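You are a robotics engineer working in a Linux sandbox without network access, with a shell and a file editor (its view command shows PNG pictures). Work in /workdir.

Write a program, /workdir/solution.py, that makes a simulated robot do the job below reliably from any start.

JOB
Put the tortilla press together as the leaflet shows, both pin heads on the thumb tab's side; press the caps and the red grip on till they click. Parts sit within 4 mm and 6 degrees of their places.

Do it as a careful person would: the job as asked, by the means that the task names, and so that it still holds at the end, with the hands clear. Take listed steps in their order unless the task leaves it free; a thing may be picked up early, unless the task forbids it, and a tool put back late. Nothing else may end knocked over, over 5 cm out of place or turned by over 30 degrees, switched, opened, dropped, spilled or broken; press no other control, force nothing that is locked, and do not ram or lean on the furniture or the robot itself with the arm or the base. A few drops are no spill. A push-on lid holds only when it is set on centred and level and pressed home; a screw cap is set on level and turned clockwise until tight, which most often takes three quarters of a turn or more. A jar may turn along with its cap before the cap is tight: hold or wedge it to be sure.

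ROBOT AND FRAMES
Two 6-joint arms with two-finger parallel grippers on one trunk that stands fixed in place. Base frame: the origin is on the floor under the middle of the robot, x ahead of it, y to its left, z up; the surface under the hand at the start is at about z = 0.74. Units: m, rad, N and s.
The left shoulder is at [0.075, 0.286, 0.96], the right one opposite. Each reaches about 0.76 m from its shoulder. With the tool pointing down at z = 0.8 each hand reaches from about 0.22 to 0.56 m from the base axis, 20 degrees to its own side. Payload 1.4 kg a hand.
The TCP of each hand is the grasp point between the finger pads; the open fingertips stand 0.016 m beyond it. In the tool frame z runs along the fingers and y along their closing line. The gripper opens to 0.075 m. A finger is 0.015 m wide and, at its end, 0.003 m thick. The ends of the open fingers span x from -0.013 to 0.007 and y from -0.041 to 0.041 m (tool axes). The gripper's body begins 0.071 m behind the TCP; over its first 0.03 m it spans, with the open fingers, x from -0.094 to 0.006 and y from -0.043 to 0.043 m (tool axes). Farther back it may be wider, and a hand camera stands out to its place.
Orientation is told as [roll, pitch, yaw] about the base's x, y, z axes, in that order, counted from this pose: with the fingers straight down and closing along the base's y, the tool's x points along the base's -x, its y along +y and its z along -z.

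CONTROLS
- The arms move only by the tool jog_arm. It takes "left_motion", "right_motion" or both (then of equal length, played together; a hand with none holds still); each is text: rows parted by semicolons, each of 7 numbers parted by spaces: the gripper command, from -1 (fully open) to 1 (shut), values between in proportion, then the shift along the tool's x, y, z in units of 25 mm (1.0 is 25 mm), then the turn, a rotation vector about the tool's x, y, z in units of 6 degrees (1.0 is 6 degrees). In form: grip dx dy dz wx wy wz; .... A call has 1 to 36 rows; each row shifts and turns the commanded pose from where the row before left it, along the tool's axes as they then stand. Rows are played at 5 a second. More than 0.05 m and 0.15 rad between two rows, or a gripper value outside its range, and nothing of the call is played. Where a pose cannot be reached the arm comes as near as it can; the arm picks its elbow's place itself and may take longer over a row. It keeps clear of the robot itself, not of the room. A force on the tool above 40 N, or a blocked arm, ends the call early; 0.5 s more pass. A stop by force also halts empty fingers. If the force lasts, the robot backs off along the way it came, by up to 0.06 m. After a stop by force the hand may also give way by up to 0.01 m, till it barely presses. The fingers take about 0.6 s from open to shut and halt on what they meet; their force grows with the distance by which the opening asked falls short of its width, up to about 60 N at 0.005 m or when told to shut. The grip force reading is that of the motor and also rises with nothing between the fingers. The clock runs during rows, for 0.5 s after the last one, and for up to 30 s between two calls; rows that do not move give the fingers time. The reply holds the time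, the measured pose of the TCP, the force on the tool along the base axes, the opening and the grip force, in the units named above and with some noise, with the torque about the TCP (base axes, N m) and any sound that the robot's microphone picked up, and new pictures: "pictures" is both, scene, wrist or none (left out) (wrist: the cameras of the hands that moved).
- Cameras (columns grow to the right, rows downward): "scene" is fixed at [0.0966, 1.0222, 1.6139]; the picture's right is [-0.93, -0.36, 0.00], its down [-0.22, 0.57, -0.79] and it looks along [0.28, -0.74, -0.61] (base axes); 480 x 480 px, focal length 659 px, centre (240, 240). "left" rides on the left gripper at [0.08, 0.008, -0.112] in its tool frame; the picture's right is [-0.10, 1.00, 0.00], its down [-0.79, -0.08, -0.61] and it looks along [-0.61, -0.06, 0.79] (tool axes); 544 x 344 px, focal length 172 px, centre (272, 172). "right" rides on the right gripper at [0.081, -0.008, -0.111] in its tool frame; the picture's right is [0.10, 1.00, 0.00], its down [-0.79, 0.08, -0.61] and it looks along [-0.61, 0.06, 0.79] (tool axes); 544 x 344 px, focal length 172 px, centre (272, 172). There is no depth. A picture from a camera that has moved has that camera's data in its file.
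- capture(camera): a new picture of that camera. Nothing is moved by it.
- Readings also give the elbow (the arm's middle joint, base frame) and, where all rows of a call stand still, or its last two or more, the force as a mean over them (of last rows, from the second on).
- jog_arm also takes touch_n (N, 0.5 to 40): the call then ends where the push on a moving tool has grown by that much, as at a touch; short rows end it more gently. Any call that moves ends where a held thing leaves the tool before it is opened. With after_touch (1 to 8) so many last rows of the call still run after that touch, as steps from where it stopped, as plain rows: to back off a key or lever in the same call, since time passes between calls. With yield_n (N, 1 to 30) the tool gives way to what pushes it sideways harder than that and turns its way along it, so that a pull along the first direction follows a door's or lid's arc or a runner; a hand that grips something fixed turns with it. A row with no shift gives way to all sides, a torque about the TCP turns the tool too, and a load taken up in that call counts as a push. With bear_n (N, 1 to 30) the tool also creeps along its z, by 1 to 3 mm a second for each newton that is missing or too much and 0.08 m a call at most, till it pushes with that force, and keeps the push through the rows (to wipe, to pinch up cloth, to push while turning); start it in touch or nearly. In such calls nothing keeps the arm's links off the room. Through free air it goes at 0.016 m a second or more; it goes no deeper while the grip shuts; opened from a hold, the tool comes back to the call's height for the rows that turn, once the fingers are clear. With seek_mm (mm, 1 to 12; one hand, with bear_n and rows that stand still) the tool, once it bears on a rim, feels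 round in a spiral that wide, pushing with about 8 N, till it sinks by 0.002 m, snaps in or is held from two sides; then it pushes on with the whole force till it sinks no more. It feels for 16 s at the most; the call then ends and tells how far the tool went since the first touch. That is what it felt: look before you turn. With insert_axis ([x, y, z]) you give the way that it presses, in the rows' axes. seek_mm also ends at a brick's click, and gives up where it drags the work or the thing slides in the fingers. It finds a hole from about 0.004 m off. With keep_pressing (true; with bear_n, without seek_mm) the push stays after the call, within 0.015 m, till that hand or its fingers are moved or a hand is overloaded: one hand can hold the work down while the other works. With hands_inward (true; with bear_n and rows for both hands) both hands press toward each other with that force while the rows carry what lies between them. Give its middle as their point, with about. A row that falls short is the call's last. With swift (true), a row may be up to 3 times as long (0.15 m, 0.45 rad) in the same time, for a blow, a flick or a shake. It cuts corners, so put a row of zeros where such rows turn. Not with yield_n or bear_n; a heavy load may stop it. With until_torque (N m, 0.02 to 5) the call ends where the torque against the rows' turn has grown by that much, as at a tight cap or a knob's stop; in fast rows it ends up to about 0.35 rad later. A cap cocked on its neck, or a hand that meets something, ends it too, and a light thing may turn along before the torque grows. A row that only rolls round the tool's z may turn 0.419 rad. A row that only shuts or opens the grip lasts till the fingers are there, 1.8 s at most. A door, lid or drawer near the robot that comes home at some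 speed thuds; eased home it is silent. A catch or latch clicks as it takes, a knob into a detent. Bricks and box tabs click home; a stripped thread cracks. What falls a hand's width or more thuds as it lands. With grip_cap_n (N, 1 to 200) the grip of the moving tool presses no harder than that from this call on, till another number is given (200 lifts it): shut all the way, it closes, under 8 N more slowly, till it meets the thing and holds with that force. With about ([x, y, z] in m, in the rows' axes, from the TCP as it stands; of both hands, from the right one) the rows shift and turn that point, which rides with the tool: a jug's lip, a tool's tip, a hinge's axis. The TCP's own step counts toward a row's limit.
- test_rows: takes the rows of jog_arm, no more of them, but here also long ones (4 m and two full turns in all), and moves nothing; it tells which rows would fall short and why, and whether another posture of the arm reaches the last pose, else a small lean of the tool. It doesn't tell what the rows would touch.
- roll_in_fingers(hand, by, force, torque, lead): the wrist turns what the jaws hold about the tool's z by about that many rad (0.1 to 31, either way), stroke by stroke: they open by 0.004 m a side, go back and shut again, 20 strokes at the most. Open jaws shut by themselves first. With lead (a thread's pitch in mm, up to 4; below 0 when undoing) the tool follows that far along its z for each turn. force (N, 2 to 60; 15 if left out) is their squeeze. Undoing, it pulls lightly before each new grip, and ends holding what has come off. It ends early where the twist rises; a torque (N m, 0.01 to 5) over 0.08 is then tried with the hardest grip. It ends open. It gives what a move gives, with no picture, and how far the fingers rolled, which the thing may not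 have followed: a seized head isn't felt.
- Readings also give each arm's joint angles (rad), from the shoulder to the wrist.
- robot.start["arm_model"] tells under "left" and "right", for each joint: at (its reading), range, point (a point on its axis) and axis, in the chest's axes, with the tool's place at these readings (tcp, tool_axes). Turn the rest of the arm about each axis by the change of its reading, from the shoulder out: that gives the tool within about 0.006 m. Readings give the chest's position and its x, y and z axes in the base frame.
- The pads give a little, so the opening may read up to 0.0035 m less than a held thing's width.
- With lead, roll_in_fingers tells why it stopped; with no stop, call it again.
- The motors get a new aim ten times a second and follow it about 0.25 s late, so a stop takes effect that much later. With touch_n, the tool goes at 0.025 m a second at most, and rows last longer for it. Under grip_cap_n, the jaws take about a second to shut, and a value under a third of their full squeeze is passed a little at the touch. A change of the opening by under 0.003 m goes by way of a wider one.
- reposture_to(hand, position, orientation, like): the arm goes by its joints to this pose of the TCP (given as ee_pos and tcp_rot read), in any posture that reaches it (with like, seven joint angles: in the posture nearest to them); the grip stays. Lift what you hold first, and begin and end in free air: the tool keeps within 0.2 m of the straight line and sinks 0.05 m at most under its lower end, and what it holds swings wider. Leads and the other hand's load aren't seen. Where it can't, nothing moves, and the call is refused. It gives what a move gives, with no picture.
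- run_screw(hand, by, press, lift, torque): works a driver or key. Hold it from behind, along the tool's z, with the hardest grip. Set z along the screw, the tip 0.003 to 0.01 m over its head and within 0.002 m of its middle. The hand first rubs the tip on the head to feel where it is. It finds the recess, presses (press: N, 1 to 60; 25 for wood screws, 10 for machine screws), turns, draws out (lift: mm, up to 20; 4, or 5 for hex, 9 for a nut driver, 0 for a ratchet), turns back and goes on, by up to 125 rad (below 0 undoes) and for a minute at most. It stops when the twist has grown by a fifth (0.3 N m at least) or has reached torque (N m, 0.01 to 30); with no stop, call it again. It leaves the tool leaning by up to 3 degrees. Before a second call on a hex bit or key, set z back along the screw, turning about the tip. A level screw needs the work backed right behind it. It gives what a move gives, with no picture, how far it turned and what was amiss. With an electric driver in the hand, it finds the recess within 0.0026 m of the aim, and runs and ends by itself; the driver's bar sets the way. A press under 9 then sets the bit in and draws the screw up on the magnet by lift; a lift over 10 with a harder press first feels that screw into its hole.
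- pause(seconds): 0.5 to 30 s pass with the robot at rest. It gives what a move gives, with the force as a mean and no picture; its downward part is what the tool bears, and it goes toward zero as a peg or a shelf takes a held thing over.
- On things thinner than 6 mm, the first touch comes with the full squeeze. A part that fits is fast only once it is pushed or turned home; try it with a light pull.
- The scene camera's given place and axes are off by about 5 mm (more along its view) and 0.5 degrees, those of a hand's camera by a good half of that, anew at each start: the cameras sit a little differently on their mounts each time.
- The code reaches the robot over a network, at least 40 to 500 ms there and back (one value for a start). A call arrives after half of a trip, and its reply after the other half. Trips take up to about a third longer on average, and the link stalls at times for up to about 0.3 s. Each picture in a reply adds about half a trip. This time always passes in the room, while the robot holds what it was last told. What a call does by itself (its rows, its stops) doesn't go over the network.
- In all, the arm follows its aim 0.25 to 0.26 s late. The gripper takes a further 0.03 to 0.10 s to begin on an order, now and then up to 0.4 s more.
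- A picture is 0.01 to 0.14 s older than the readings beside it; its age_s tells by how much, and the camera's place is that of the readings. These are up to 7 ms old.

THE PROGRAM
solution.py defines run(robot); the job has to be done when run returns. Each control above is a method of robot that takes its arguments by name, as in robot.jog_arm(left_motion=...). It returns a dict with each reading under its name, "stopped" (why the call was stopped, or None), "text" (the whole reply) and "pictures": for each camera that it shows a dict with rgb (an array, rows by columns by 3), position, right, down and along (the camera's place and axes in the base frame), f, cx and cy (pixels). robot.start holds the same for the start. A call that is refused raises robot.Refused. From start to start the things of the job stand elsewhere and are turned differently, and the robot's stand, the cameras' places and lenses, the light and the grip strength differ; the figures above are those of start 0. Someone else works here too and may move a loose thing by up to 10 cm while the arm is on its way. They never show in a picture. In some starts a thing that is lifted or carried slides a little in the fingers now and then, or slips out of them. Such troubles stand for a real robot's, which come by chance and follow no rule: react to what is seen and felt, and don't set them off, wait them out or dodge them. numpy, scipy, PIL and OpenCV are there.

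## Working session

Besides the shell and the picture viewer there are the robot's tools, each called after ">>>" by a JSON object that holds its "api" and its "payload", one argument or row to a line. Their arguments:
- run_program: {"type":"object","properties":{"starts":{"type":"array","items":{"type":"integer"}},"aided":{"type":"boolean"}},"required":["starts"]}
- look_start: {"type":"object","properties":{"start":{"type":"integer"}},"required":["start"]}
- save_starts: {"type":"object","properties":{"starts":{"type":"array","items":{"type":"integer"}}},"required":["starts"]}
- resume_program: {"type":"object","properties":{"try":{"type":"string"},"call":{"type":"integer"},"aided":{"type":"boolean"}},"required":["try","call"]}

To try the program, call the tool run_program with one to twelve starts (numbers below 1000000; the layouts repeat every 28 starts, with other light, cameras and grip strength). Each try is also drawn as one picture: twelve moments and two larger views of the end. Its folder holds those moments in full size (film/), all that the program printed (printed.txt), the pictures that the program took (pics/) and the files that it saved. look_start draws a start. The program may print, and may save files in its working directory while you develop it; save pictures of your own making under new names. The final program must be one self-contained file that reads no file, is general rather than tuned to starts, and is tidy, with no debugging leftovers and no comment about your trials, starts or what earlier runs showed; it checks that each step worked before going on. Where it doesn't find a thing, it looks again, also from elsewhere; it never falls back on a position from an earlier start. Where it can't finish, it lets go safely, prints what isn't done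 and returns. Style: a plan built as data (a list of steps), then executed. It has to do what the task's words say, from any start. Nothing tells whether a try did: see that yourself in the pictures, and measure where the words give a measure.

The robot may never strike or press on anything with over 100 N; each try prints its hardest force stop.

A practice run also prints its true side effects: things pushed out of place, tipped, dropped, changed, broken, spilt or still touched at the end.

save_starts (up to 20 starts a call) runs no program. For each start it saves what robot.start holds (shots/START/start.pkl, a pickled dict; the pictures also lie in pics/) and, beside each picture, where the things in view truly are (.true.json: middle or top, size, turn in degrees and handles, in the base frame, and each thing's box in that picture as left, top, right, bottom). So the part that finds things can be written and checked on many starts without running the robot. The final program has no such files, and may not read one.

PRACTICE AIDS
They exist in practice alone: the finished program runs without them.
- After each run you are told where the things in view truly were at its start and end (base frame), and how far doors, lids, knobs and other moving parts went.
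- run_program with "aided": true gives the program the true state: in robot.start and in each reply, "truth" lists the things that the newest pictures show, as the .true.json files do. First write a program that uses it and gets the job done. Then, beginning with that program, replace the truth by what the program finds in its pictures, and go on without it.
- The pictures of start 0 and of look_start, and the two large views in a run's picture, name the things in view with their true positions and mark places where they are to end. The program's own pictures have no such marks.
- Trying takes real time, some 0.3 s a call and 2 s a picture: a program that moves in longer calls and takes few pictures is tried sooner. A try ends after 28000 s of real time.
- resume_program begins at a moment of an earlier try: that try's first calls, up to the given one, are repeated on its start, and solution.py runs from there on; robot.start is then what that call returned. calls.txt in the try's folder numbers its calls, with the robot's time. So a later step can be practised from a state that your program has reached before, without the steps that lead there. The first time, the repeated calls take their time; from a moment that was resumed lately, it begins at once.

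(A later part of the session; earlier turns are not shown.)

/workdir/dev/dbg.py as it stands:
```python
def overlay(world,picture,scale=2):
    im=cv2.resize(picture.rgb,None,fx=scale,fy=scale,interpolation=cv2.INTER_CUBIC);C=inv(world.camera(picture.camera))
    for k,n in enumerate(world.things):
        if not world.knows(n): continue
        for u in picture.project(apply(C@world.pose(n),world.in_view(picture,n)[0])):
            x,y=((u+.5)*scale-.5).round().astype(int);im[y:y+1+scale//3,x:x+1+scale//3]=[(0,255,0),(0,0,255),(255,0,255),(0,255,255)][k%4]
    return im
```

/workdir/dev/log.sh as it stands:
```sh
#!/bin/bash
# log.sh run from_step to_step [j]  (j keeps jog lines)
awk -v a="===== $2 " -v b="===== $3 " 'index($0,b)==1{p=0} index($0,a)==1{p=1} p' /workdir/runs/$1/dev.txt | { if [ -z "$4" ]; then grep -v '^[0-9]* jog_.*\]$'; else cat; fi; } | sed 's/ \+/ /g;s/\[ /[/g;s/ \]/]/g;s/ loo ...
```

>>> {"api": "run_program", "payload": {
  "starts": [0,3,4]
}}

```text
start 0: the program ran to its end; ended at 403 s after 305 calls; force stops 0; side effects: press cap1 is still touched; picture: runs/030_start0/film.png
truly, at the start (base frame, m): press base middle [0.528, -0.013, 0.775], turned -88.0 degrees; press lid middle [0.519, 0.335, 0.769], turned -81.0 degrees; press lever middle [0.529, 0.212, 0.767], turned -81.0 degrees; brass pin middle [0.442, -0.211, 0.757], turned -179.0 degrees; brass pin middle [0.497, -0.21, 0.757], turned -179.0 degrees; lever grip middle [0.604, -0.204, 0.759], turned -179.0 degrees; pin cap middle [0.55, -0.161, 0.757], turned -179.0 degrees; pin cap middle [0.552, -0.221, 0.757], turned -179.0 degrees; lid board middle [0.516, 0.297, 0.748], turned -81.0 degrees; pin board middle [0.517, -0.205, 0.746],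 turned -89.0 degrees
truly, at the end (base frame, m): press base middle [0.361, 0.001, 0.775], turned -90.0 degrees; press lid middle [0.376, -0.002, 0.773], turned -90.0 degrees; press lever middle [0.529, 0.213, 0.767], turned -81.0 degrees; brass pin middle [0.442, -0.211, 0.757], turned -179.0 degrees; brass pin middle [0.458, 0.0, 0.77], turned 179.0 degrees; lever grip middle [0.604, -0.203, 0.759], turned -179.0 degrees; pin cap middle [0.551, -0.161, 0.757], turned -179.0 degrees; pin cap middle [0.458, 0.082, 0.788], turned -178.0 degrees; pin board middle [0.517, -0.205, 0.746], turned -89.0 degrees; lid board middle [0.516, 0.297, 0.748], turned -81.0 degrees; tortilla press leaflet middle [0.782, -0.041, 0.873], turned -91.0 degrees
0 7 calls 16s (cpu 8, fits 0); 1 21 calls 44s (cpu 10, fits 1); 2 75 calls 151s (cpu 25, fits 13); 3 104 calls 278s (cpu 41, fits 25); press the far cap on: the far pin does not show where it was
press the far cap on: the far pin does not show where it was
press the far cap on: the far pin does not show where it was
Not done 4

start 3: the program ran to its end; ended at 430 s after 291 calls; force stops 0; side effects: press cap0 is still touched; picture: runs/030_start3/film.png
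truly, at the start (base frame, m): press base middle [0.543, 0.086, 0.775], turned -93.0 degrees; press lid middle [0.527, 0.447, 0.769], turned -84.0 degrees; press lever middle [0.53, 0.324, 0.767], turned -84.0 degrees; brass pin middle [0.45, -0.109, 0.757], turned -180.0 degrees; brass pin middle [0.505, -0.109, 0.757], turned -180.0 degrees; lever grip middle [0.612, -0.105, 0.759], turned -180.0 degrees; pin cap middle [0.559, -0.062, 0.757], turned 180.0 degrees; pin cap middle [0.559, -0.122, 0.757], turned 180.0 degrees; pin board middle [0.525, -0.105, 0.746], turned -90.0 degrees; lid board middle [0.522, 0.409, 0.748], turned -84.0 degrees
truly, at the end (base frame, m): press base middle [0.369, 0.057, 0.775], turned -86.0 degrees; press lid middle [0.384, 0.055, 0.773], turned -86.0 degrees; press lever middle [0.53, 0.324, 0.767], turned -84.0 degrees; brass pin middle [0.449, -0.109, 0.757], turned -180.0 degrees; brass pin middle [0.466, 0.062, 0.77], turned -177.0 degrees; lever grip middle [0.613, -0.105, 0.759], turned -1.0 degrees; pin cap middle [0.461, 0.143, 0.79], turned -175.0 degrees; pin board middle [0.525, -0.104, 0.746], turned -90.0 degrees; lid board middle [0.522, 0.409, 0.748], turned -84.0 degrees; tortilla press leaflet middle [0.784, 0.107, 0.873], turned -89.0 degrees
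0 7 calls 18s (cpu 8, fits 0); 1 22 calls 51s (cpu 10, fits 1); 2 57 calls 138s (cpu 19, fits 8); 3 115 calls 289s (cpu 37, fits 22); press the far cap on: the far pin does not show where it was
press the far cap on: the far pin does not show where it was
press the far cap on: the far pin does not show where it was
Not done 4

start 4: the program ran to its end; ended at 440 s after 307 calls; force stops 0; side effects: press cap1 is still touched; picture: runs/030_start4/film.png
truly, at the start (base frame, m): press base middle [0.538, 0.056, 0.775], turned -78.0 degrees; press lid middle [0.549, 0.381, 0.769], turned -96.0 degrees; press lever middle [0.525, 0.261, 0.767], turned -96.0 degrees; brass pin middle [0.436, -0.165, 0.757], turned -178.0 degrees; brass pin middle [0.491, -0.163, 0.757], turned -178.0 degrees; lever grip middle [0.598, -0.155, 0.759], turned -178.0 degrees; pin cap middle [0.544, -0.114, 0.757], turned -178.0 degrees; pin cap middle [0.546, -0.174, 0.757], turned -178.0 degrees; pin board middle [0.511, -0.158, 0.746], turned -88.0 degrees; lid board middle [0.535, 0.345, 0.748], turned -96.0 degrees
truly, at the end (base frame, m): press base middle [0.381, 0.021, 0.775], turned -90.0 degrees; press lid middle [0.396, 0.018, 0.773], turned -91.0 degrees; press lever middle [0.525, 0.261, 0.767], turned -96.0 degrees; brass pin middle [0.437, -0.165, 0.757], turned -179.0 degrees; brass pin middle [0.479, 0.02, 0.77], turned 180.0 degrees; lever grip middle [0.599, -0.155, 0.759], turned -178.0 degrees; pin cap middle [0.545, -0.114, 0.757], turned -178.0 degrees; pin cap middle [0.48, 0.099, 0.792], turned -169.0 degrees; pin board middle [0.512, -0.158, 0.746], turned -88.0 degrees; lid board middle [0.535, 0.345, 0.748], turned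 -96.0 degrees; tortilla press leaflet middle [0.805, 0.045, 0.873], turned -92.0 degrees
0 7 calls 18s (cpu 8, fits 0); 1 24 calls 49s (cpu 10, fits 1); 2 78 calls 162s (cpu 22, fits 10); 3 123 calls 323s (cpu 41, fits 25); press the far cap on: the far pin does not show where it was
press the far cap on: the far pin does not show where it was
press the far cap on: the far pin does not show where it was
Not done 4
```

```bash
cd /workdir; dev/log.sh 030_start0 2 9
```

```text
===== 2 lay the lid into the low fork
> grasp lid
 31 l0.8/0.5 lid 0.68 [496.8 334.6 755.7] [0.2 -0.1 9.7] x2
> steer left 3.5
 33 l2.4/0.4 lid 0.65 [496.6 335 756] [0.2 0 9.7] x1
 trim 1 calls 3.7 -> 2.7 [-4.1, -0.6, 1.2]
 35 l0.6/0.3 lid 0.63 [496.6 335.2 756.1] [0.2 0 9.7] x1
< steer 3.0
> steer left 1.7
 37 l0.6/0.2 lid 0.63 [496.5 335.3 756.2] [0.2 0.1 9.7] x1
< steer 1.1
 40 l0.0/0.0 lid 0.64 H[16 0.1 24.4] [-179.6 -15.8 -179.9] x1
 43 l0.0/0.0 lid 0.64 H[15.5 0 25.1] [-179.5 -15.9 -179.9] x1
 45 r4.4/0.4 base 0.86 [355.6 -0.5 740] [0 0 -0.1] x1
> enter_fork lid
 48 l0.5/0.7 r0.8/0.5 lid 0.62/0.70 ~[-1.9 -3.2 71.9] [-0.1 0 -0.4] H[15.1 0 24.8] [-179.6 -15.5 -179.9] | B 0.54/0.86 355.1 -0.3 -0.1 x3
> steer left 1.7
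 51 l1.2/0.2 r1.5/0.4 lid 0.57/0.72 ~[-0.7 1.2 35.6] [8.7 -0.2 1.1] H[15.1 0 24.8] [-179.6 -15.6 -179.9] | B 0.65/0.85 355.6 -0.7 -0.2 x3
 trim 3 calls 3.4 -> 0.9 [3.4, -2.7, -4.8]
 56 l0.4/0.1 r0.7/0.1 lid 0.58/0.74 ~[-3.1 3.3 35.5] [10.2 0.1 -0.2] H[15.1 0 24.8] [-179.5 -15.7 -179.9] | B 0.71/0.86 355.6 -0.7 -0.2 x1
< steer 0.9
 59 l0.8/0.2 r0.1/0.1 lid 0.58/0.68 ~[-3.3 3.6 25.1] [10.1 -0.1 0] H[15.1 0 24.8] [-179.5 -15.7 -179.9] | B 0.78/0.86 355.6 -0.6 -0.2 x3
 62 l0.4/0.2 r0.2/0.1 lid 0.58/0.72 ~[-4 -0.4 19] [10.4 -0.1 0.3] H[15.2 0 24.7] [-179.5 -15.7 -180] | B 0.77/0.86 355.6 -0.6 -0.2 x1
 65 l1.3/0.3 r0.7/0.1 lid 0.60/0.61 ~[-3.8 -0.1 6.5] [1.3 -0.2 -0.7] H[15.1 0 24.7] [-179.6 -15.7 -180] | B 0.76/0.85 355.6 -0.2 -0.2 x2
> line_up lid
 68 l0.6/0.1 r0.7/0.2 lid 0.60/0.64 ~[-3.8 0.2 1.3] [-0.1 0 -0.3] H[15.1 0 24.7] [-179.6 -15.7 -180] | B 0.75/0.86 355.6 -0.2 -0.2 x1
 72 l0.4/0.2 r0.3/0.2 lid 0.61/0.65 ~[-3.8 0.3 1.1] [-0.3 0.1 -0.3] H[15.1 0 24.7] [-179.6 -15.7 -180] | B 0.77/0.87 355.6 -0.2 -0.2 x1
 trim 3 calls 3.8 -> 1.4 [-5.2, 4.9, -3.4]
 77 l0.9/0.3 r0.4/0.1 lid 0.61/0.66 ~[-0.8 1.3 -0.2] [-0.1 0.4 0.2] H[15.1 0 24.7] [-179.6 -15.7 -180] | B 0.73/0.86 355.6 -0.2 -0.2 x1
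 trim 3 calls 0.9 -> 1.4 [-1.5, 2.1, -4.2]
 82 l0.8/0.2 r0.3/0.1 lid 0.61/0.61 ~[1 0.9 0.1] [-0.3 0.2 -0.2] H[15.1 0 24.7] [-179.6 -15.6 -180] | B 0.78/0.84 355.6 -0.2 -0.2 x2
 trim 3 calls 1.0 -> 1.2 [2.0, -1.8, -2.5]
 87 l0.9/0.1 r0.1/0.0 lid 0.61/0.61 ~[1.1 0.7 0.4] [-0.3 0.1 -0.3] H[15.1 0 24.7] [-179.6 -15.6 -180] | B 0.79/0.83 355.5 -0.2 -0.2 x1
 trim 3 calls 1.1 -> 0.9 [5.0, -2.9, -4.3]
 92 l0.7/0.1 r0.6/0.0 lid 0.62/0.62 ~[1 1 1] [-0.5 0 -0.1] H[15.2 0 24.8] [-179.7 -15.8 -180] | B 0.76/0.83 355.5 -0.7 -0.2 x3
 trim 3 calls 1.0 -> 0.6 [-0.7, 3.4, -3.3]
 97 l0.7/0.4 r1.2/0.1 lid 0.63/0.66 ~[0.5 2.3 1] [-0.4 -0.2 0.6] H[15.1 0 24.7] [-179.7 -15.8 -180] | B 0.65/0.85 355.7 -1.7 -0.4 x3
> release lid 36 base
> withdraw left
 102 l1.8/1.0 r0.6/0.2 lid 0.76/0.65 ~[-0.7 0.6 0.2] [-0.3 0 -0.6] | B 0.84/0.85 355.7 -2.4 -0.2 x2
== saved 3 call 103
===== 3 push the far pin through from the thumb tab's side
> grasp far pin
 106 r4.7/0.8 far pin 0.61 [492.1 -254 756.7] [0 0 -0.1] x2
> steer right 3.5
 108 r1.9/0.1 far pin 0.62 [492.7 -253.8 756.7] [0 0 -0.1] x1
< steer 3.3
> steer right 1.7
 110 r1.0/0.4 far pin 0.63 [492.8 -254 756.7] [0 0 0] x1
 trim 3 calls 2.5 -> 1.4 [5.5, -0.7, 2.5]
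 114 r0.1/0.1 far pin 0.66 [492.8 -254 756.7] [0 0 0] x1
< steer 1.8
 117 r0.0/0.0 far pin 0.68 H[26.3 0.2 -0.6] [156.5 0 -90] x1
 119 r0.0/0.0 far pin 0.85 H[25.9 0.1 -2.2] [154.3 0 -90] x1
 122 l2.2/0.5 base 0.75 [355.9 -2.5 740.2] [0 0 -0.1] x2
 125 l1.0/0.2 r1.6/0.6 far pin 0.58/0.78 ~[1 -86.7 24] [1.1 -0.1 0.5] H[25 0.1 -0.1] [156 0 -90] | B 0.75/0.85 355.9 -2.9 -0.2 x2
> steer right 1.8
 128 l0.2/0.0 r1.6/0.2 far pin 0.75/0.80 ~[0 -89.8 -0.4] [0 -0.2 -0.4] H[25 0.1 -0.2] [155.9 0 -90] | B 0.77/0.81 356 -2.8 -0.2 x1
 trim 2 calls 4.8 -> 1.3 [-5.2, -2.1, 1.1]
 132 l0.1/0.0 r0.5/0.2 far pin 0.78/0.79 ~[1.1 -83.9 -0.3] [0.1 -0.4 -0.2] H[24.9 0.2 0] [155.9 0 -90] | B 0.78/0.83 355.9 -2.8 -0.2 x1
< steer 1.7
> feed right 75 37
 136 l0.3/0.0 r0.7/0.2 far pin 0.83/0.79 ~[-1.8 -83.6 -3] [-0.4 0.3 -0.1] H[24.9 0.2 -0.1] [155.8 0 -90] | B 0.77/0.82 355.9 -2.8 -0.3 x1
 140 l0.0/0.0 r0.6/0.1 far pin 0.82/0.78 ~[1.2 -80.3 1.3] [0.1 -0.1 0.1] H[24.9 0.2 -0.1] [155.6 0 -90] | B 0.76/0.83 355.9 -2.9 -0.3 x1
 144 l0.3/0.1 r0.5/0.1 far pin 0.77/0.77 ~[-0.1 -76.9 1.5] [0.3 0 0] H[24.9 0.2 -0.2] [155.7 0 -89.9] | B 0.77/0.81 355.9 -2.8 -0.3 x2
 148 l0.2/0.0 r0.2/0.1 far pin 0.76/0.78 ~[-0.4 -72.1 1.8] [0 -0.1 -0.2] H[24.8 0.2 -0.3] [155.5 0 -89.9] | B 0.75/0.82 355.9 -2.8 -0.3 x1
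 152 l0.1/0.0 r0.4/0.0 far pin 0.78/0.74 ~[-1.3 -71.6 -0.4] [-0.2 0.3 -0.2] H[24.8 0.1 -0.2] [155.5 0 -89.9] | B 0.77/0.83 355.9 -2.8 -0.3 x1
 156 l0.3/0.1 r2.0/0.7 far pin 0.81/0.77 ~[-0.1 -62.7 0.6] [0.1 -0.4 -0.3] H[25.1 0.1 -0.6] [155.5 0 -89.9] | B 0.73/0.82 355.9 -3 -0.4 x1
 160 l0.0/0.0 r0.3/0.2 far pin 0.85/0.82 ~[-0.1 -48.4 -0.3] [-0.1 0 -0.1] H[25.3 0.1 -1.3] [155.2 0.1 -89.9] | B 0.72/0.81 355.9 -3 -0.5 x1
 164 l0.1/0.0 r0.4/0.0 far pin 0.83/0.82 ~[-0.1 -37.7 -0.4] [-0.2 0.1 0] H[25.5 0.1 -1.9] [154.9 0.1 -89.9] | B 0.68/0.82 355.9 -3 -0.5 x1
 168 l0.1/0.0 r0.6/0.1 far pin 0.77/0.82 ~[-0.3 -33.3 -0.1] [0.4 -0.1 0.2] H[25.6 0.1 -2.3] [154.6 0.1 -89.9] | B 0.71/0.81 355.9 -3 -0.5 x2
 170 l0.2/0.0 r0.2/0.1 far pin 0.81/0.82 ~[-0.4 -33.3 -0.3] [0.2 -0.1 0.2] H[25.7 0.1 -2.6] [154.4 0.1 -89.8] | B 0.70/0.81 355.9 -3.1 -0.5 x1
> release far pin 34 base
 175 l0.6/0.1 r2.6/0.5 far pin 0.79/0.68 ~[-0.1 -34.1 -0.5] [-0.1 0 0.1] | B 0.74/0.81 355.8 -2.5 -0.5 x2
> push_pin far pin
> steer right 1.3
 179 l0.0/0.0 r0.4/0.1 far pin 0.79/0.68 ~[-0.2 -34 -0.6] [-0.1 0 0.1] | B 0.76/0.85 355.8 -2.5 -0.5 x1
 trim 4 calls 3.4 -> 1.3 [4.7, 1.8, -1.6]
 185 l0.1/0.1 r1.1/0.1 far pin 0.81/0.68 ~[-0.1 -34.1 -0.6] [-0.1 0 0.1] | B 0.76/0.84 355.7 -2.5 -0.5 x1
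< steer 1.4
> feed right inf -0.5
 189 l0.0/0.0 r0.4/0.1 far pin 0.85/0.68 ~[-0.2 -29.4 -0.4] [-0.1 0 0] | B 0.74/0.84 355.7 -2.5 -0.6 x1
 193 l0.1/0.0 r0.6/0.1 far pin 0.83/0.68 ~[-0.2 -18.5 -0.4] [-0.1 0 0] | B 0.73/0.83 355.6 -2.5 -0.6 x1
 197 l0.0/0.0 r0.4/0.1 far pin 0.86/0.68 ~[-0.1 -7 0] [0.1 0 0] | B 0.73/0.85 355.6 -2.5 -0.6 x1
 201 l0.0/0.0 r0.9/0.1 far pin 0.54/0.68 ~[-0.1 -0.7 0] [0 0 0] | B 0.76/0.84 355.6 -2.5 -0.6 x2
 203 l0.1/0.0 r0.1/0.0 far pin 0.55/0.68 ~[-0.1 -0.5 0] [0 0 0] | B 0.77/0.85 355.5 -2.4 -0.6 x1
> withdraw right
== saved 4 call 207
===== 4 press the far cap on
> hand_over far cap
> park left
209 repo l p[311.8 433.5 935.9] gap 0.0 F[1.1, -1.2, 0.7]
> grasp far cap
 213 r2.6/0.4 far cap 0.92 [549.4 -229 756.8] [0 0 1.5] x1
> steer right 3.5
 215 r1.3/0.1 far cap 0.86 [549.6 -228.9 756.9] [0 0 1.6] x1
< steer 2.0
> steer right 1.7
 217 r0.8/0.2 far cap 0.89 [549.6 -229 756.9] [0 0 1.5] x1
< steer 1.1
 220 r0.0/0.0 far cap 0.70 H[-0.1 -7.5 10.7] [-180 -19.7 -180] x3
 222 r0.0/0.0 far cap 0.81 H[0.5 -7.5 10.5] [-180 -19.7 -180] x1
 224 r2.6/0.7 far cap 0.95 H[-0.2 -7.6 10.4] [-180 -19.7 -180] | B 0.71 358.9 -1.6 0.3 x2
> steer right 2
 226 r2.9/0.4 far cap 0.88 ~[-72.4 13.3 18.7] [-0.2 -0.3 -0.3] H[-0.3 -7.5 10.5] [-180 -19.7 -180] | B 0.85 358.9 -1.4 0.4 x1
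 trim 1 calls 3.4 -> 1.4 [2.3, 2.7, 1.3]
 228 r1.6/0.2 far cap 0.95 ~[-73.8 13.5 16.8] [-0.1 0.3 0] H[-0.2 -7.6 10.5] [-180 -19.7 -180] | B 0.89 359 -1.3 0.4 x1
 trim 5 calls 2.6 -> 1.2 [0.9, 1.2, -1.0]
 234 r0.3/0.1 far cap 0.89 ~[-76.5 15.2 18.5] [0.1 0.2 0] H[-0.3 -7.5 10.5] [-180 -19.7 -180] | B 0.80 359 -1.3 0.4 x1
< steer 1.3
 236 r0.7/0.1 far cap 0.93 ~[-73.3 18.4 15.4] [1 -0.7 0] H[-0.3 -7.6 10.5] [-180 -19.7 -180] | B 0.81 359 -1.3 0.3 x1
> release far cap 32
> withdraw right
 240 r2.8/0.7 far cap 0.97 ~[-79.7 17.9 6.3] [0 0 -1.7] | B 0.80 362.4 -1.4 0.6 x2
> park right
242 repo r p[303.3 -429.9 933.8] gap 32.2 F[1.8, -1.1, 1.7]
> grasp far cap
 246 l4.7/0.3 far cap 0.98 ~[-80.5 17.5 6.3] [0 0 -1.2] x1
> steer left 3.5
 248 l1.5/0.3 far cap 0.98 ~[-80.4 17.3 6.3] [0 0 -1.1] x1
 trim 1 calls 4.0 -> 2.9 [3.8, -0.2, -1.1]
 250 l0.1/0.0 far cap 0.98 ~[-80.4 17.3 6.3] [0 0 -1.2] x1
< steer 2.9
> steer left 1.7
 252 l0.7/0.1 far cap 0.97 ~[-80.4 17.4 6.3] [0 0 -1.2] x1
 trim 7 calls 3.1 -> 2.7 [-1.1, 3.1, 13.4]
 260 l1.1/0.0 far cap 0.98 ~[-80.4 17.4 6.3] [0 0 -1.1] x1
 trim 7 calls 2.6 -> 3.5 [-0.6, 1.1, 12.6]
 268 l0.5/0.0 far cap 0.98 ~[-80.4 17.4 6.3] [0 0 -1] x1
< steer 2.4
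 271 l0.0/0.0 far cap 0.94 ~[-87.5 14.7 8.3] [-0.2 1.9 -1.6] H[-9 0 20.4] [-145.8 0 90] x1
 273 l0.0/0.0 far cap 0.94 H[-9.1 -0.1 20.8] [-144.8 0 90] x1
 275 l4.6/1.0 far cap 0.98 ~[-0.8 38.4 16.9] [1.2 0.1 1.3] H[-9.2 -0.1 20.9] [-144.5 0 90] | B 0.73 361.5 -1.1 0.4 x2
 278 r1.8/1.1 base 0.82 [361 -0.7 740.6] [0.1 0 0.2] x1
> push_pin far pin
> steer right 1.3
 281 l0.5/0.2 r1.3/0.2 far pin 0.55/0.68 ~[-0.1 -0.5 0] [0 0 0] | B 0.76/0.86 361 -0.7 0.3 x1
!! 281 press the far cap on: the far pin does not show where it was
> recover
> withdraw left
> withdraw right
 287 l0.3/0.0 far cap 0.95 ~[-0.2 38.7 20.9] [0.8 0 0] H[-9.2 -0.1 21] [-144.1 0 90] | B 0.74 361 -0.7 0.3 x1
 290 r1.1/0.3 base 0.81 [361.1 -0.7 740.6] [0.1 0 0.3] x1
> push_pin far pin
> steer right 1.3
 293 l0.4/0.1 r1.2/0.3 far pin 0.55/0.68 ~[-0.1 -0.5 0] [0 0 0] | B 0.75/0.87 361.1 -0.6 0.3 x1
!! 293 press the far cap on: the far pin does not show where it was
> recover
> withdraw left
> withdraw right
 299 l0.4/0.1 far cap 0.95 ~[-1.9 40 18.4] [0.3 0.2 -0.1] H[-9.2 -0.2 21.1] [-143.8 0 90] | B 0.76 361.1 -0.6 0.3 x1
 302 r0.7/0.3 base 0.82 [361.1 -0.6 740.6] [0.1 0 0.3] x1
> push_pin far pin
> steer right 1.3
 305 l0.3/0.2 r0.6/0.3 far pin 0.55/0.68 ~[-0.2 -0.4 0.1] [0 0 0.1] | B 0.77/0.88 361.2 -0.5 0.3 x1
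!! 305 press the far cap on: the far pin does not show where it was
!! 305 Not done 4
```

```bash
cd /workdir && wc -l src/*.py dev/hook.py && cat src/p1_shapes.py
```

```text
  263 src/p1_shapes.py
  444 src/p2_vision.py
  302 src/p3_arm.py
  499 src/p4_job.py
   25 src/p5_run.py
  102 dev/hook.py
 1635 total
"""Puts the tortilla press together as its leaflet shows.

Every part has an edge model. A Kalman filter fits these models to the pictures and so keeps the
poses of the parts and the true poses of the hands. The job is a list of steps (PLAN); each step
steers by the pictures, checks its result and tries again where it has to.
"""
from collections import namedtuple

import cv2
import numpy as np
from scipy.spatial import ConvexHull
from scipy.spatial.transform import Rotation

MM = 0.001
DEG = np.pi / 180
TABLE = 0.74
UP = np.array([0.0, 0.0, 1.0])
HANDS = ("left", "right")
SIDE = {"left": 1, "right": -1}


class Trouble(Exception):
    """A step did not work as it should."""


class NotSeen(Trouble):
    def __init__(self, name):
        super().__init__(f"the {name} does not show where it was")
        self.name = name


class Slipped(Trouble):
    def __init__(self, hand, name):
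        super().__init__(f"the {name} has slipped out of the {hand} hand")
        self.hand, self.name = hand, name


# ---------------------------------------------------------------- poses

def turn(vector):
    return Rotation.from_rotvec(vector).as_matrix()


def turn_of(R):
    return Rotation.from_matrix(R).as_rotvec()


def pose(p=(0, 0, 0), R=np.eye(3)):
    T = np.eye(4)
    T[:3, :3], T[:3, 3] = R, p
    return T


def shift(x=0.0, y=0.0, z=0.0):
    return pose((x, y, z))


def spin(x=0.0, y=0.0, z=0.0):
    return pose(R=turn([x, y, z]))


def twist(v):
    return pose(v[:3], turn(v[3:]))


def twist_of(T):
    return np.r_[T[:3, 3], turn_of(T[:3, :3])]


def inv(T):
    return pose(-T[:3, :3].T @ T[:3, 3], T[:3, :3].T)


def apply(T, points):
    return np.asarray(points) @ T[:3, :3].T + T[:3, 3]


def adjoint(T):
    A = np.zeros((6, 6))
    A[:3, :3] = A[3:, 3:] = T[:3, :3]
    A[:3, 3:] = np.cross(T[:3, 3], T[:3, :3].T).T
    return A


def between(A, B, t):
    return A @ twist(t * twist_of(inv(A) @ B))


def heading(T):
    return np.arctan2(T[1, 0], T[0, 0])


def norm(v):
    return np.linalg.norm(v, axis=-1)


FINGERS_DOWN = spin(y=np.pi)


def tool_turn(roll, pitch, yaw):
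    return spin(z=yaw) @ spin(y=pitch) @ spin(x=roll) @ FINGERS_DOWN


def mm(x=0.0, y=0.0, z=0.0):
    return shift(x * MM, y * MM, z * MM)


def degrees(x=0.0, y=0.0, z=0.0):
    return spin(x * DEG, y * DEG, z * DEG)


def tool_at(x, y, z, roll=0.0, pitch=0.0, yaw=0.0):
    """A pose of the tool, in mm and degrees."""
    return mm(x, y, z) @ tool_turn(roll * DEG, pitch * DEG, yaw * DEG)


def levelled(T):
    return shift(*T[:3, 3]) @ spin(z=heading(T))


# ---------------------------------------------------------------- shapes (in mm)

def circle(radius, n, centre=(0, 0)):
    a = np.arange(n) * 2 * np.pi / n
    return np.c_[np.cos(a), np.sin(a)] * radius + centre


def oblong(u0, u1, v0, v1, rounding=0):
    """A rectangle whose corners, counted from (u1, v1) anticlockwise, may be rounded."""
    outline = []
    corners = ((u1, v1, 1, 1), (u0, v1, -1, 1), (u0, v0, -1, -1), (u1, v0, 1, -1))
    for k, ((u, v, su, sv), r) in enumerate(zip(corners, np.broadcast_to(rounding, 4))):
        a = (k + np.linspace(0, 1, 5 if r else 1)) * np.pi / 2
        outline.append(np.c_[u + r * (np.cos(a) - su), v + r * (np.sin(a) - sv)])
    return np.vstack(outline)


def lift_out(axis, outline, level):
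    order = {"x": [2, 0, 1], "y": [0, 2, 1], "z": [0, 1, 2]}[axis]
    return np.c_[outline, np.full(len(outline), float(level))][:, order]


def prism(axis, outline, low, high, yaw=0, sharp=(True, True)):
    """A convex outline drawn out along an axis: its edges and its bounding planes.

    An edge is (start, end, normal of one face, normal of the other, whether it shows as a crease).
    """
    outline = np.asarray(outline, float)
    R = turn([0, 0, yaw * DEG])
    run = np.roll(outline, -1, 0) - outline
    N = lift_out(axis, np.c_[run[:, 1], -run[:, 0]] / norm(run)[:, None], 0) @ R.T
    along = lift_out(axis, [[0, 0]], 1)[0] @ R.T
    A, B = (lift_out(axis, outline, level) @ R.T * MM for level in (low, high))
    edges = []
    for i in range(len(outline)):
        edges += [(A[i - 1], A[i], N[i - 1], -along, sharp[0]), (B[i - 1], B[i], N[i - 1], along, sharp[1]),
                  (A[i], B[i], N[i - 1], N[i], N[i - 1] @ N[i] < 0.8)]
    return edges, [np.r_[np.c_[N, (N * A).sum(1)], [[*along, high * MM], [*-along, -low * MM]]]]


def mouth(radius, centre, y, facing):
    """The rim of a bore along y."""
    P = lift_out("y", circle(radius, 16, centre), y) * MM
    normal = np.array([0.0, facing, 0.0])
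    return [(P[i - 1], P[i], normal, normal, True) for i in range(16)], []


def depth_in(solids, points):
    """How deep each point lies in the nearest of the convex solids (below zero: outside)."""
    return np.max([(s[:, 3] - points @ s[:, :3].T).min(1) for s in solids], 0)


def hidden_by(solids, eye, points):
    rays, hidden = points - eye, np.zeros(len(points), bool)
    for s in solids:
        rate = rays @ s[:, :3].T
        t = (s[:, 3] - 0.2 * MM - s[:, :3] @ eye) / np.where(np.abs(rate) < 1e-12, 1e-12, rate)
        hidden |= np.where(rate < 0, t, 0).max(1).clip(0) < np.where(rate >= 0, t, 1).min(1).clip(max=1)
    return hidden


class Shape:
    """Points along the edges of a thing, its solids, the match that proves it, and where its colour must show."""

    def __init__(self, pieces, step, sure, colour=None, probes=()):
        a, b, n1, n2, crease = map(np.array, zip(*[e for edges, _ in pieces for e in edges]))
        self.solids = [s for _, solids in pieces for s in solids]
        length = norm(b - a)
        count = np.maximum(1, np.round(length / (step * MM))).astype(int)
        i = np.repeat(np.arange(len(a)), count)
        t = np.concatenate([(np.arange(c) + 0.5) / c for c in count])
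        self.points, self.spans = a[i] + (b - a)[i] * t[:, None], ((b - a) / count[:, None])[i]
        self.n1, self.n2, self.crease = n1[i], n2[i], crease[i]
        self.sure, self.colour, self.probes = sure, colour, np.array(probes, float) * MM
        self.middle = self.points.mean(0)

    def edges_facing(self, eye):
        view = eye - self.points
        view /= norm(view)[:, None]
        f1, f2 = (view * self.n1).sum(1), (view * self.n2).sum(1)
        return np.flatnonzero(((f1 > 0) != (f2 > 0)) | (self.crease & (f1 > 0.08) & (f2 > 0.08)))


# The base's frame lies on the table under the plate's middle; x runs to the lid's hinge, y to the caps.
EAR_IN, EAR_OUT = 21.2, 30.7
HINGE, PIVOT = (97.6, 30.0), (-97.1, 56.4)


def base_shape():
    pieces = [prism("z", circle(80, 96), 10.6, 19.5), prism("z", oblong(-113.1, 114.5, -EAR_OUT, EAR_OUT), 8.4, 16.3),
              prism("z", oblong(110.8, 114.5, -EAR_IN, EAR_IN), 16.3, 27.3)]
    for low, high in ((-EAR_OUT, -EAR_IN), (EAR_IN, EAR_OUT)):
        for x0, x1, top, hole in ((-113.1, -81.2, 71.2, PIVOT), (82, 114.5, 44.7, HINGE)):
            pieces += [prism("y", oblong(x0, x1, 16.3, top, [6.6, 6.6, 0, 0]), low, high),
                       mouth(4.5, hole, low, -1), mouth(4.5, hole, high, 1)]
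    return Shape(pieces, 2, 0.6)


def lid_shape():
    knuckle = np.r_[oblong(77, 108.8, 0, 21.4, 5.5)[:9], [(72.5, 7), (72.5, 0.6)], oblong(77, 108.8, 0, 21.4, 5.5)[15:]]
    pieces = [prism("z", circle(80, 96), 0.6, 7.3), prism("y", knuckle, -20.3, 20.3),
              prism("y", [(77, 7.3), (77, 15.5), (41.8, 24.7), (-64.2, 24.7), (-74.2, 7.3)], -7.3, 7.3),
              prism("z", oblong(79, 99.8, -11, 11, [6, 0, 0, 6]), 2.5, 7.3, yaw=-125)]
    pieces += [prism("z", oblong(12, 72.5, -1.5, 1.5), 7.3, 8.5, yaw=a, sharp=(False, False))
               for a in (-135, -90, -45, 45, 90, 135)]
    return Shape(pieces + [mouth(4.4, (97.2, 9.9), s * 20.3, s) for s in (-1, 1)], 2, 0.58)


def lever_shape():
    pieces = [prism("y", oblong(-12, 12, -11, 11, 5.5), -20.3, 20.3), prism("x", oblong(-7.5, 7.5, -10.1, 5.2), 12, 140.2),
              prism("x", circle(5.4, 24, (0, -1.2)), 140.2, 194.4)]
    return Shape(pieces + [mouth(4.3, (0, 0), s * 20.3, s) for s in (-1, 1)], 1.5, 0.63)


# The small parts lie along y: a pin from its head, a cap and the grip from their open ends.
SHAPES = {
    "base": base_shape(), "lid": lid_shape(), "lever": lever_shape(),
    "pin": Shape([prism("y", circle(8.9, 24), 0, 12), prism("y", circle(3.9, 16), 12, 85.6, sharp=(True, False))],
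                 1, 0.5, "brass", [(x, y, 0) for x in (-6, 6) for y in (3, 9)] + [(0, y, 0) for y in range(17, 85, 11)]),
    "cap": Shape([prism("y", circle(8.8, 24), 0, 15, sharp=(False, False))],
                 1, 0.7, "black", [(x, y, 0) for x in (-4, 4) for y in (4, 12)]),
    "grip": Shape([prism("y", circle(10.8, 24), 0, 67, sharp=(True, False)), mouth(6.3, (0, 0), 0, -1)],
                  1, 0.65, "red", [(x, y, 0) for x in (-5, 5) for y in (6, 25, 45, 62)]),
}

# A finger in the tool's frame, as (x, distance from its inner face, z).
FINGER_BACK = [(5, 3.9, 14), (5, 4.7, 10), (5, 6.6, 0), (5, 8.6, -10), (5, 12.7, -20), (5, 17, -30), (5, 21, -40), (5, 24.5, -50)]
FINGER_FRONT = [(-3, 0, 14), (-8.5, 0, 8), (-14, 0, 2), (-18.5, 0, -4.6), (-27, 0, -17.6), (-35, 0, -29.7)]


def finger_points(points, side, gap):
    return np.array(points, float) * [MM, side * MM, MM] + [0, side * gap / 2, 0]


def hand_solids(gap):
    """Convex solids that cover the gripper, with a little to spare."""
    tip = [(7, -3.5, 17), (-5, -3.5, 16), (7, 5, 17), (-5, 5, 16)]
    knee = [(8, -3.5, -10), (-24, -3.5, -10), (8, 10, -10), (-24, 4, -10)]
    root = [(8, -3.5, -72), (-62, -3.5, -72), (8, 33, -72), (8, 28, -52), (-62, 8, -72)]
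    hulls = [finger_points(part, side, gap) for side in (-1, 1) for part in (tip + knee, knee + root)]
    for x0, x1, y, z0, z1 in ((-94, 8, 44, -105, -64), (-76, -12, 32, -200, -105)):
        hulls.append(np.array([(x, s * y, z) for x in (x0, x1) for s in (-1, 1) for z in (z0, z1)]) * MM)
    return [ConvexHull(points).equations * [1, 1, 1, -1] for points in hulls]
```

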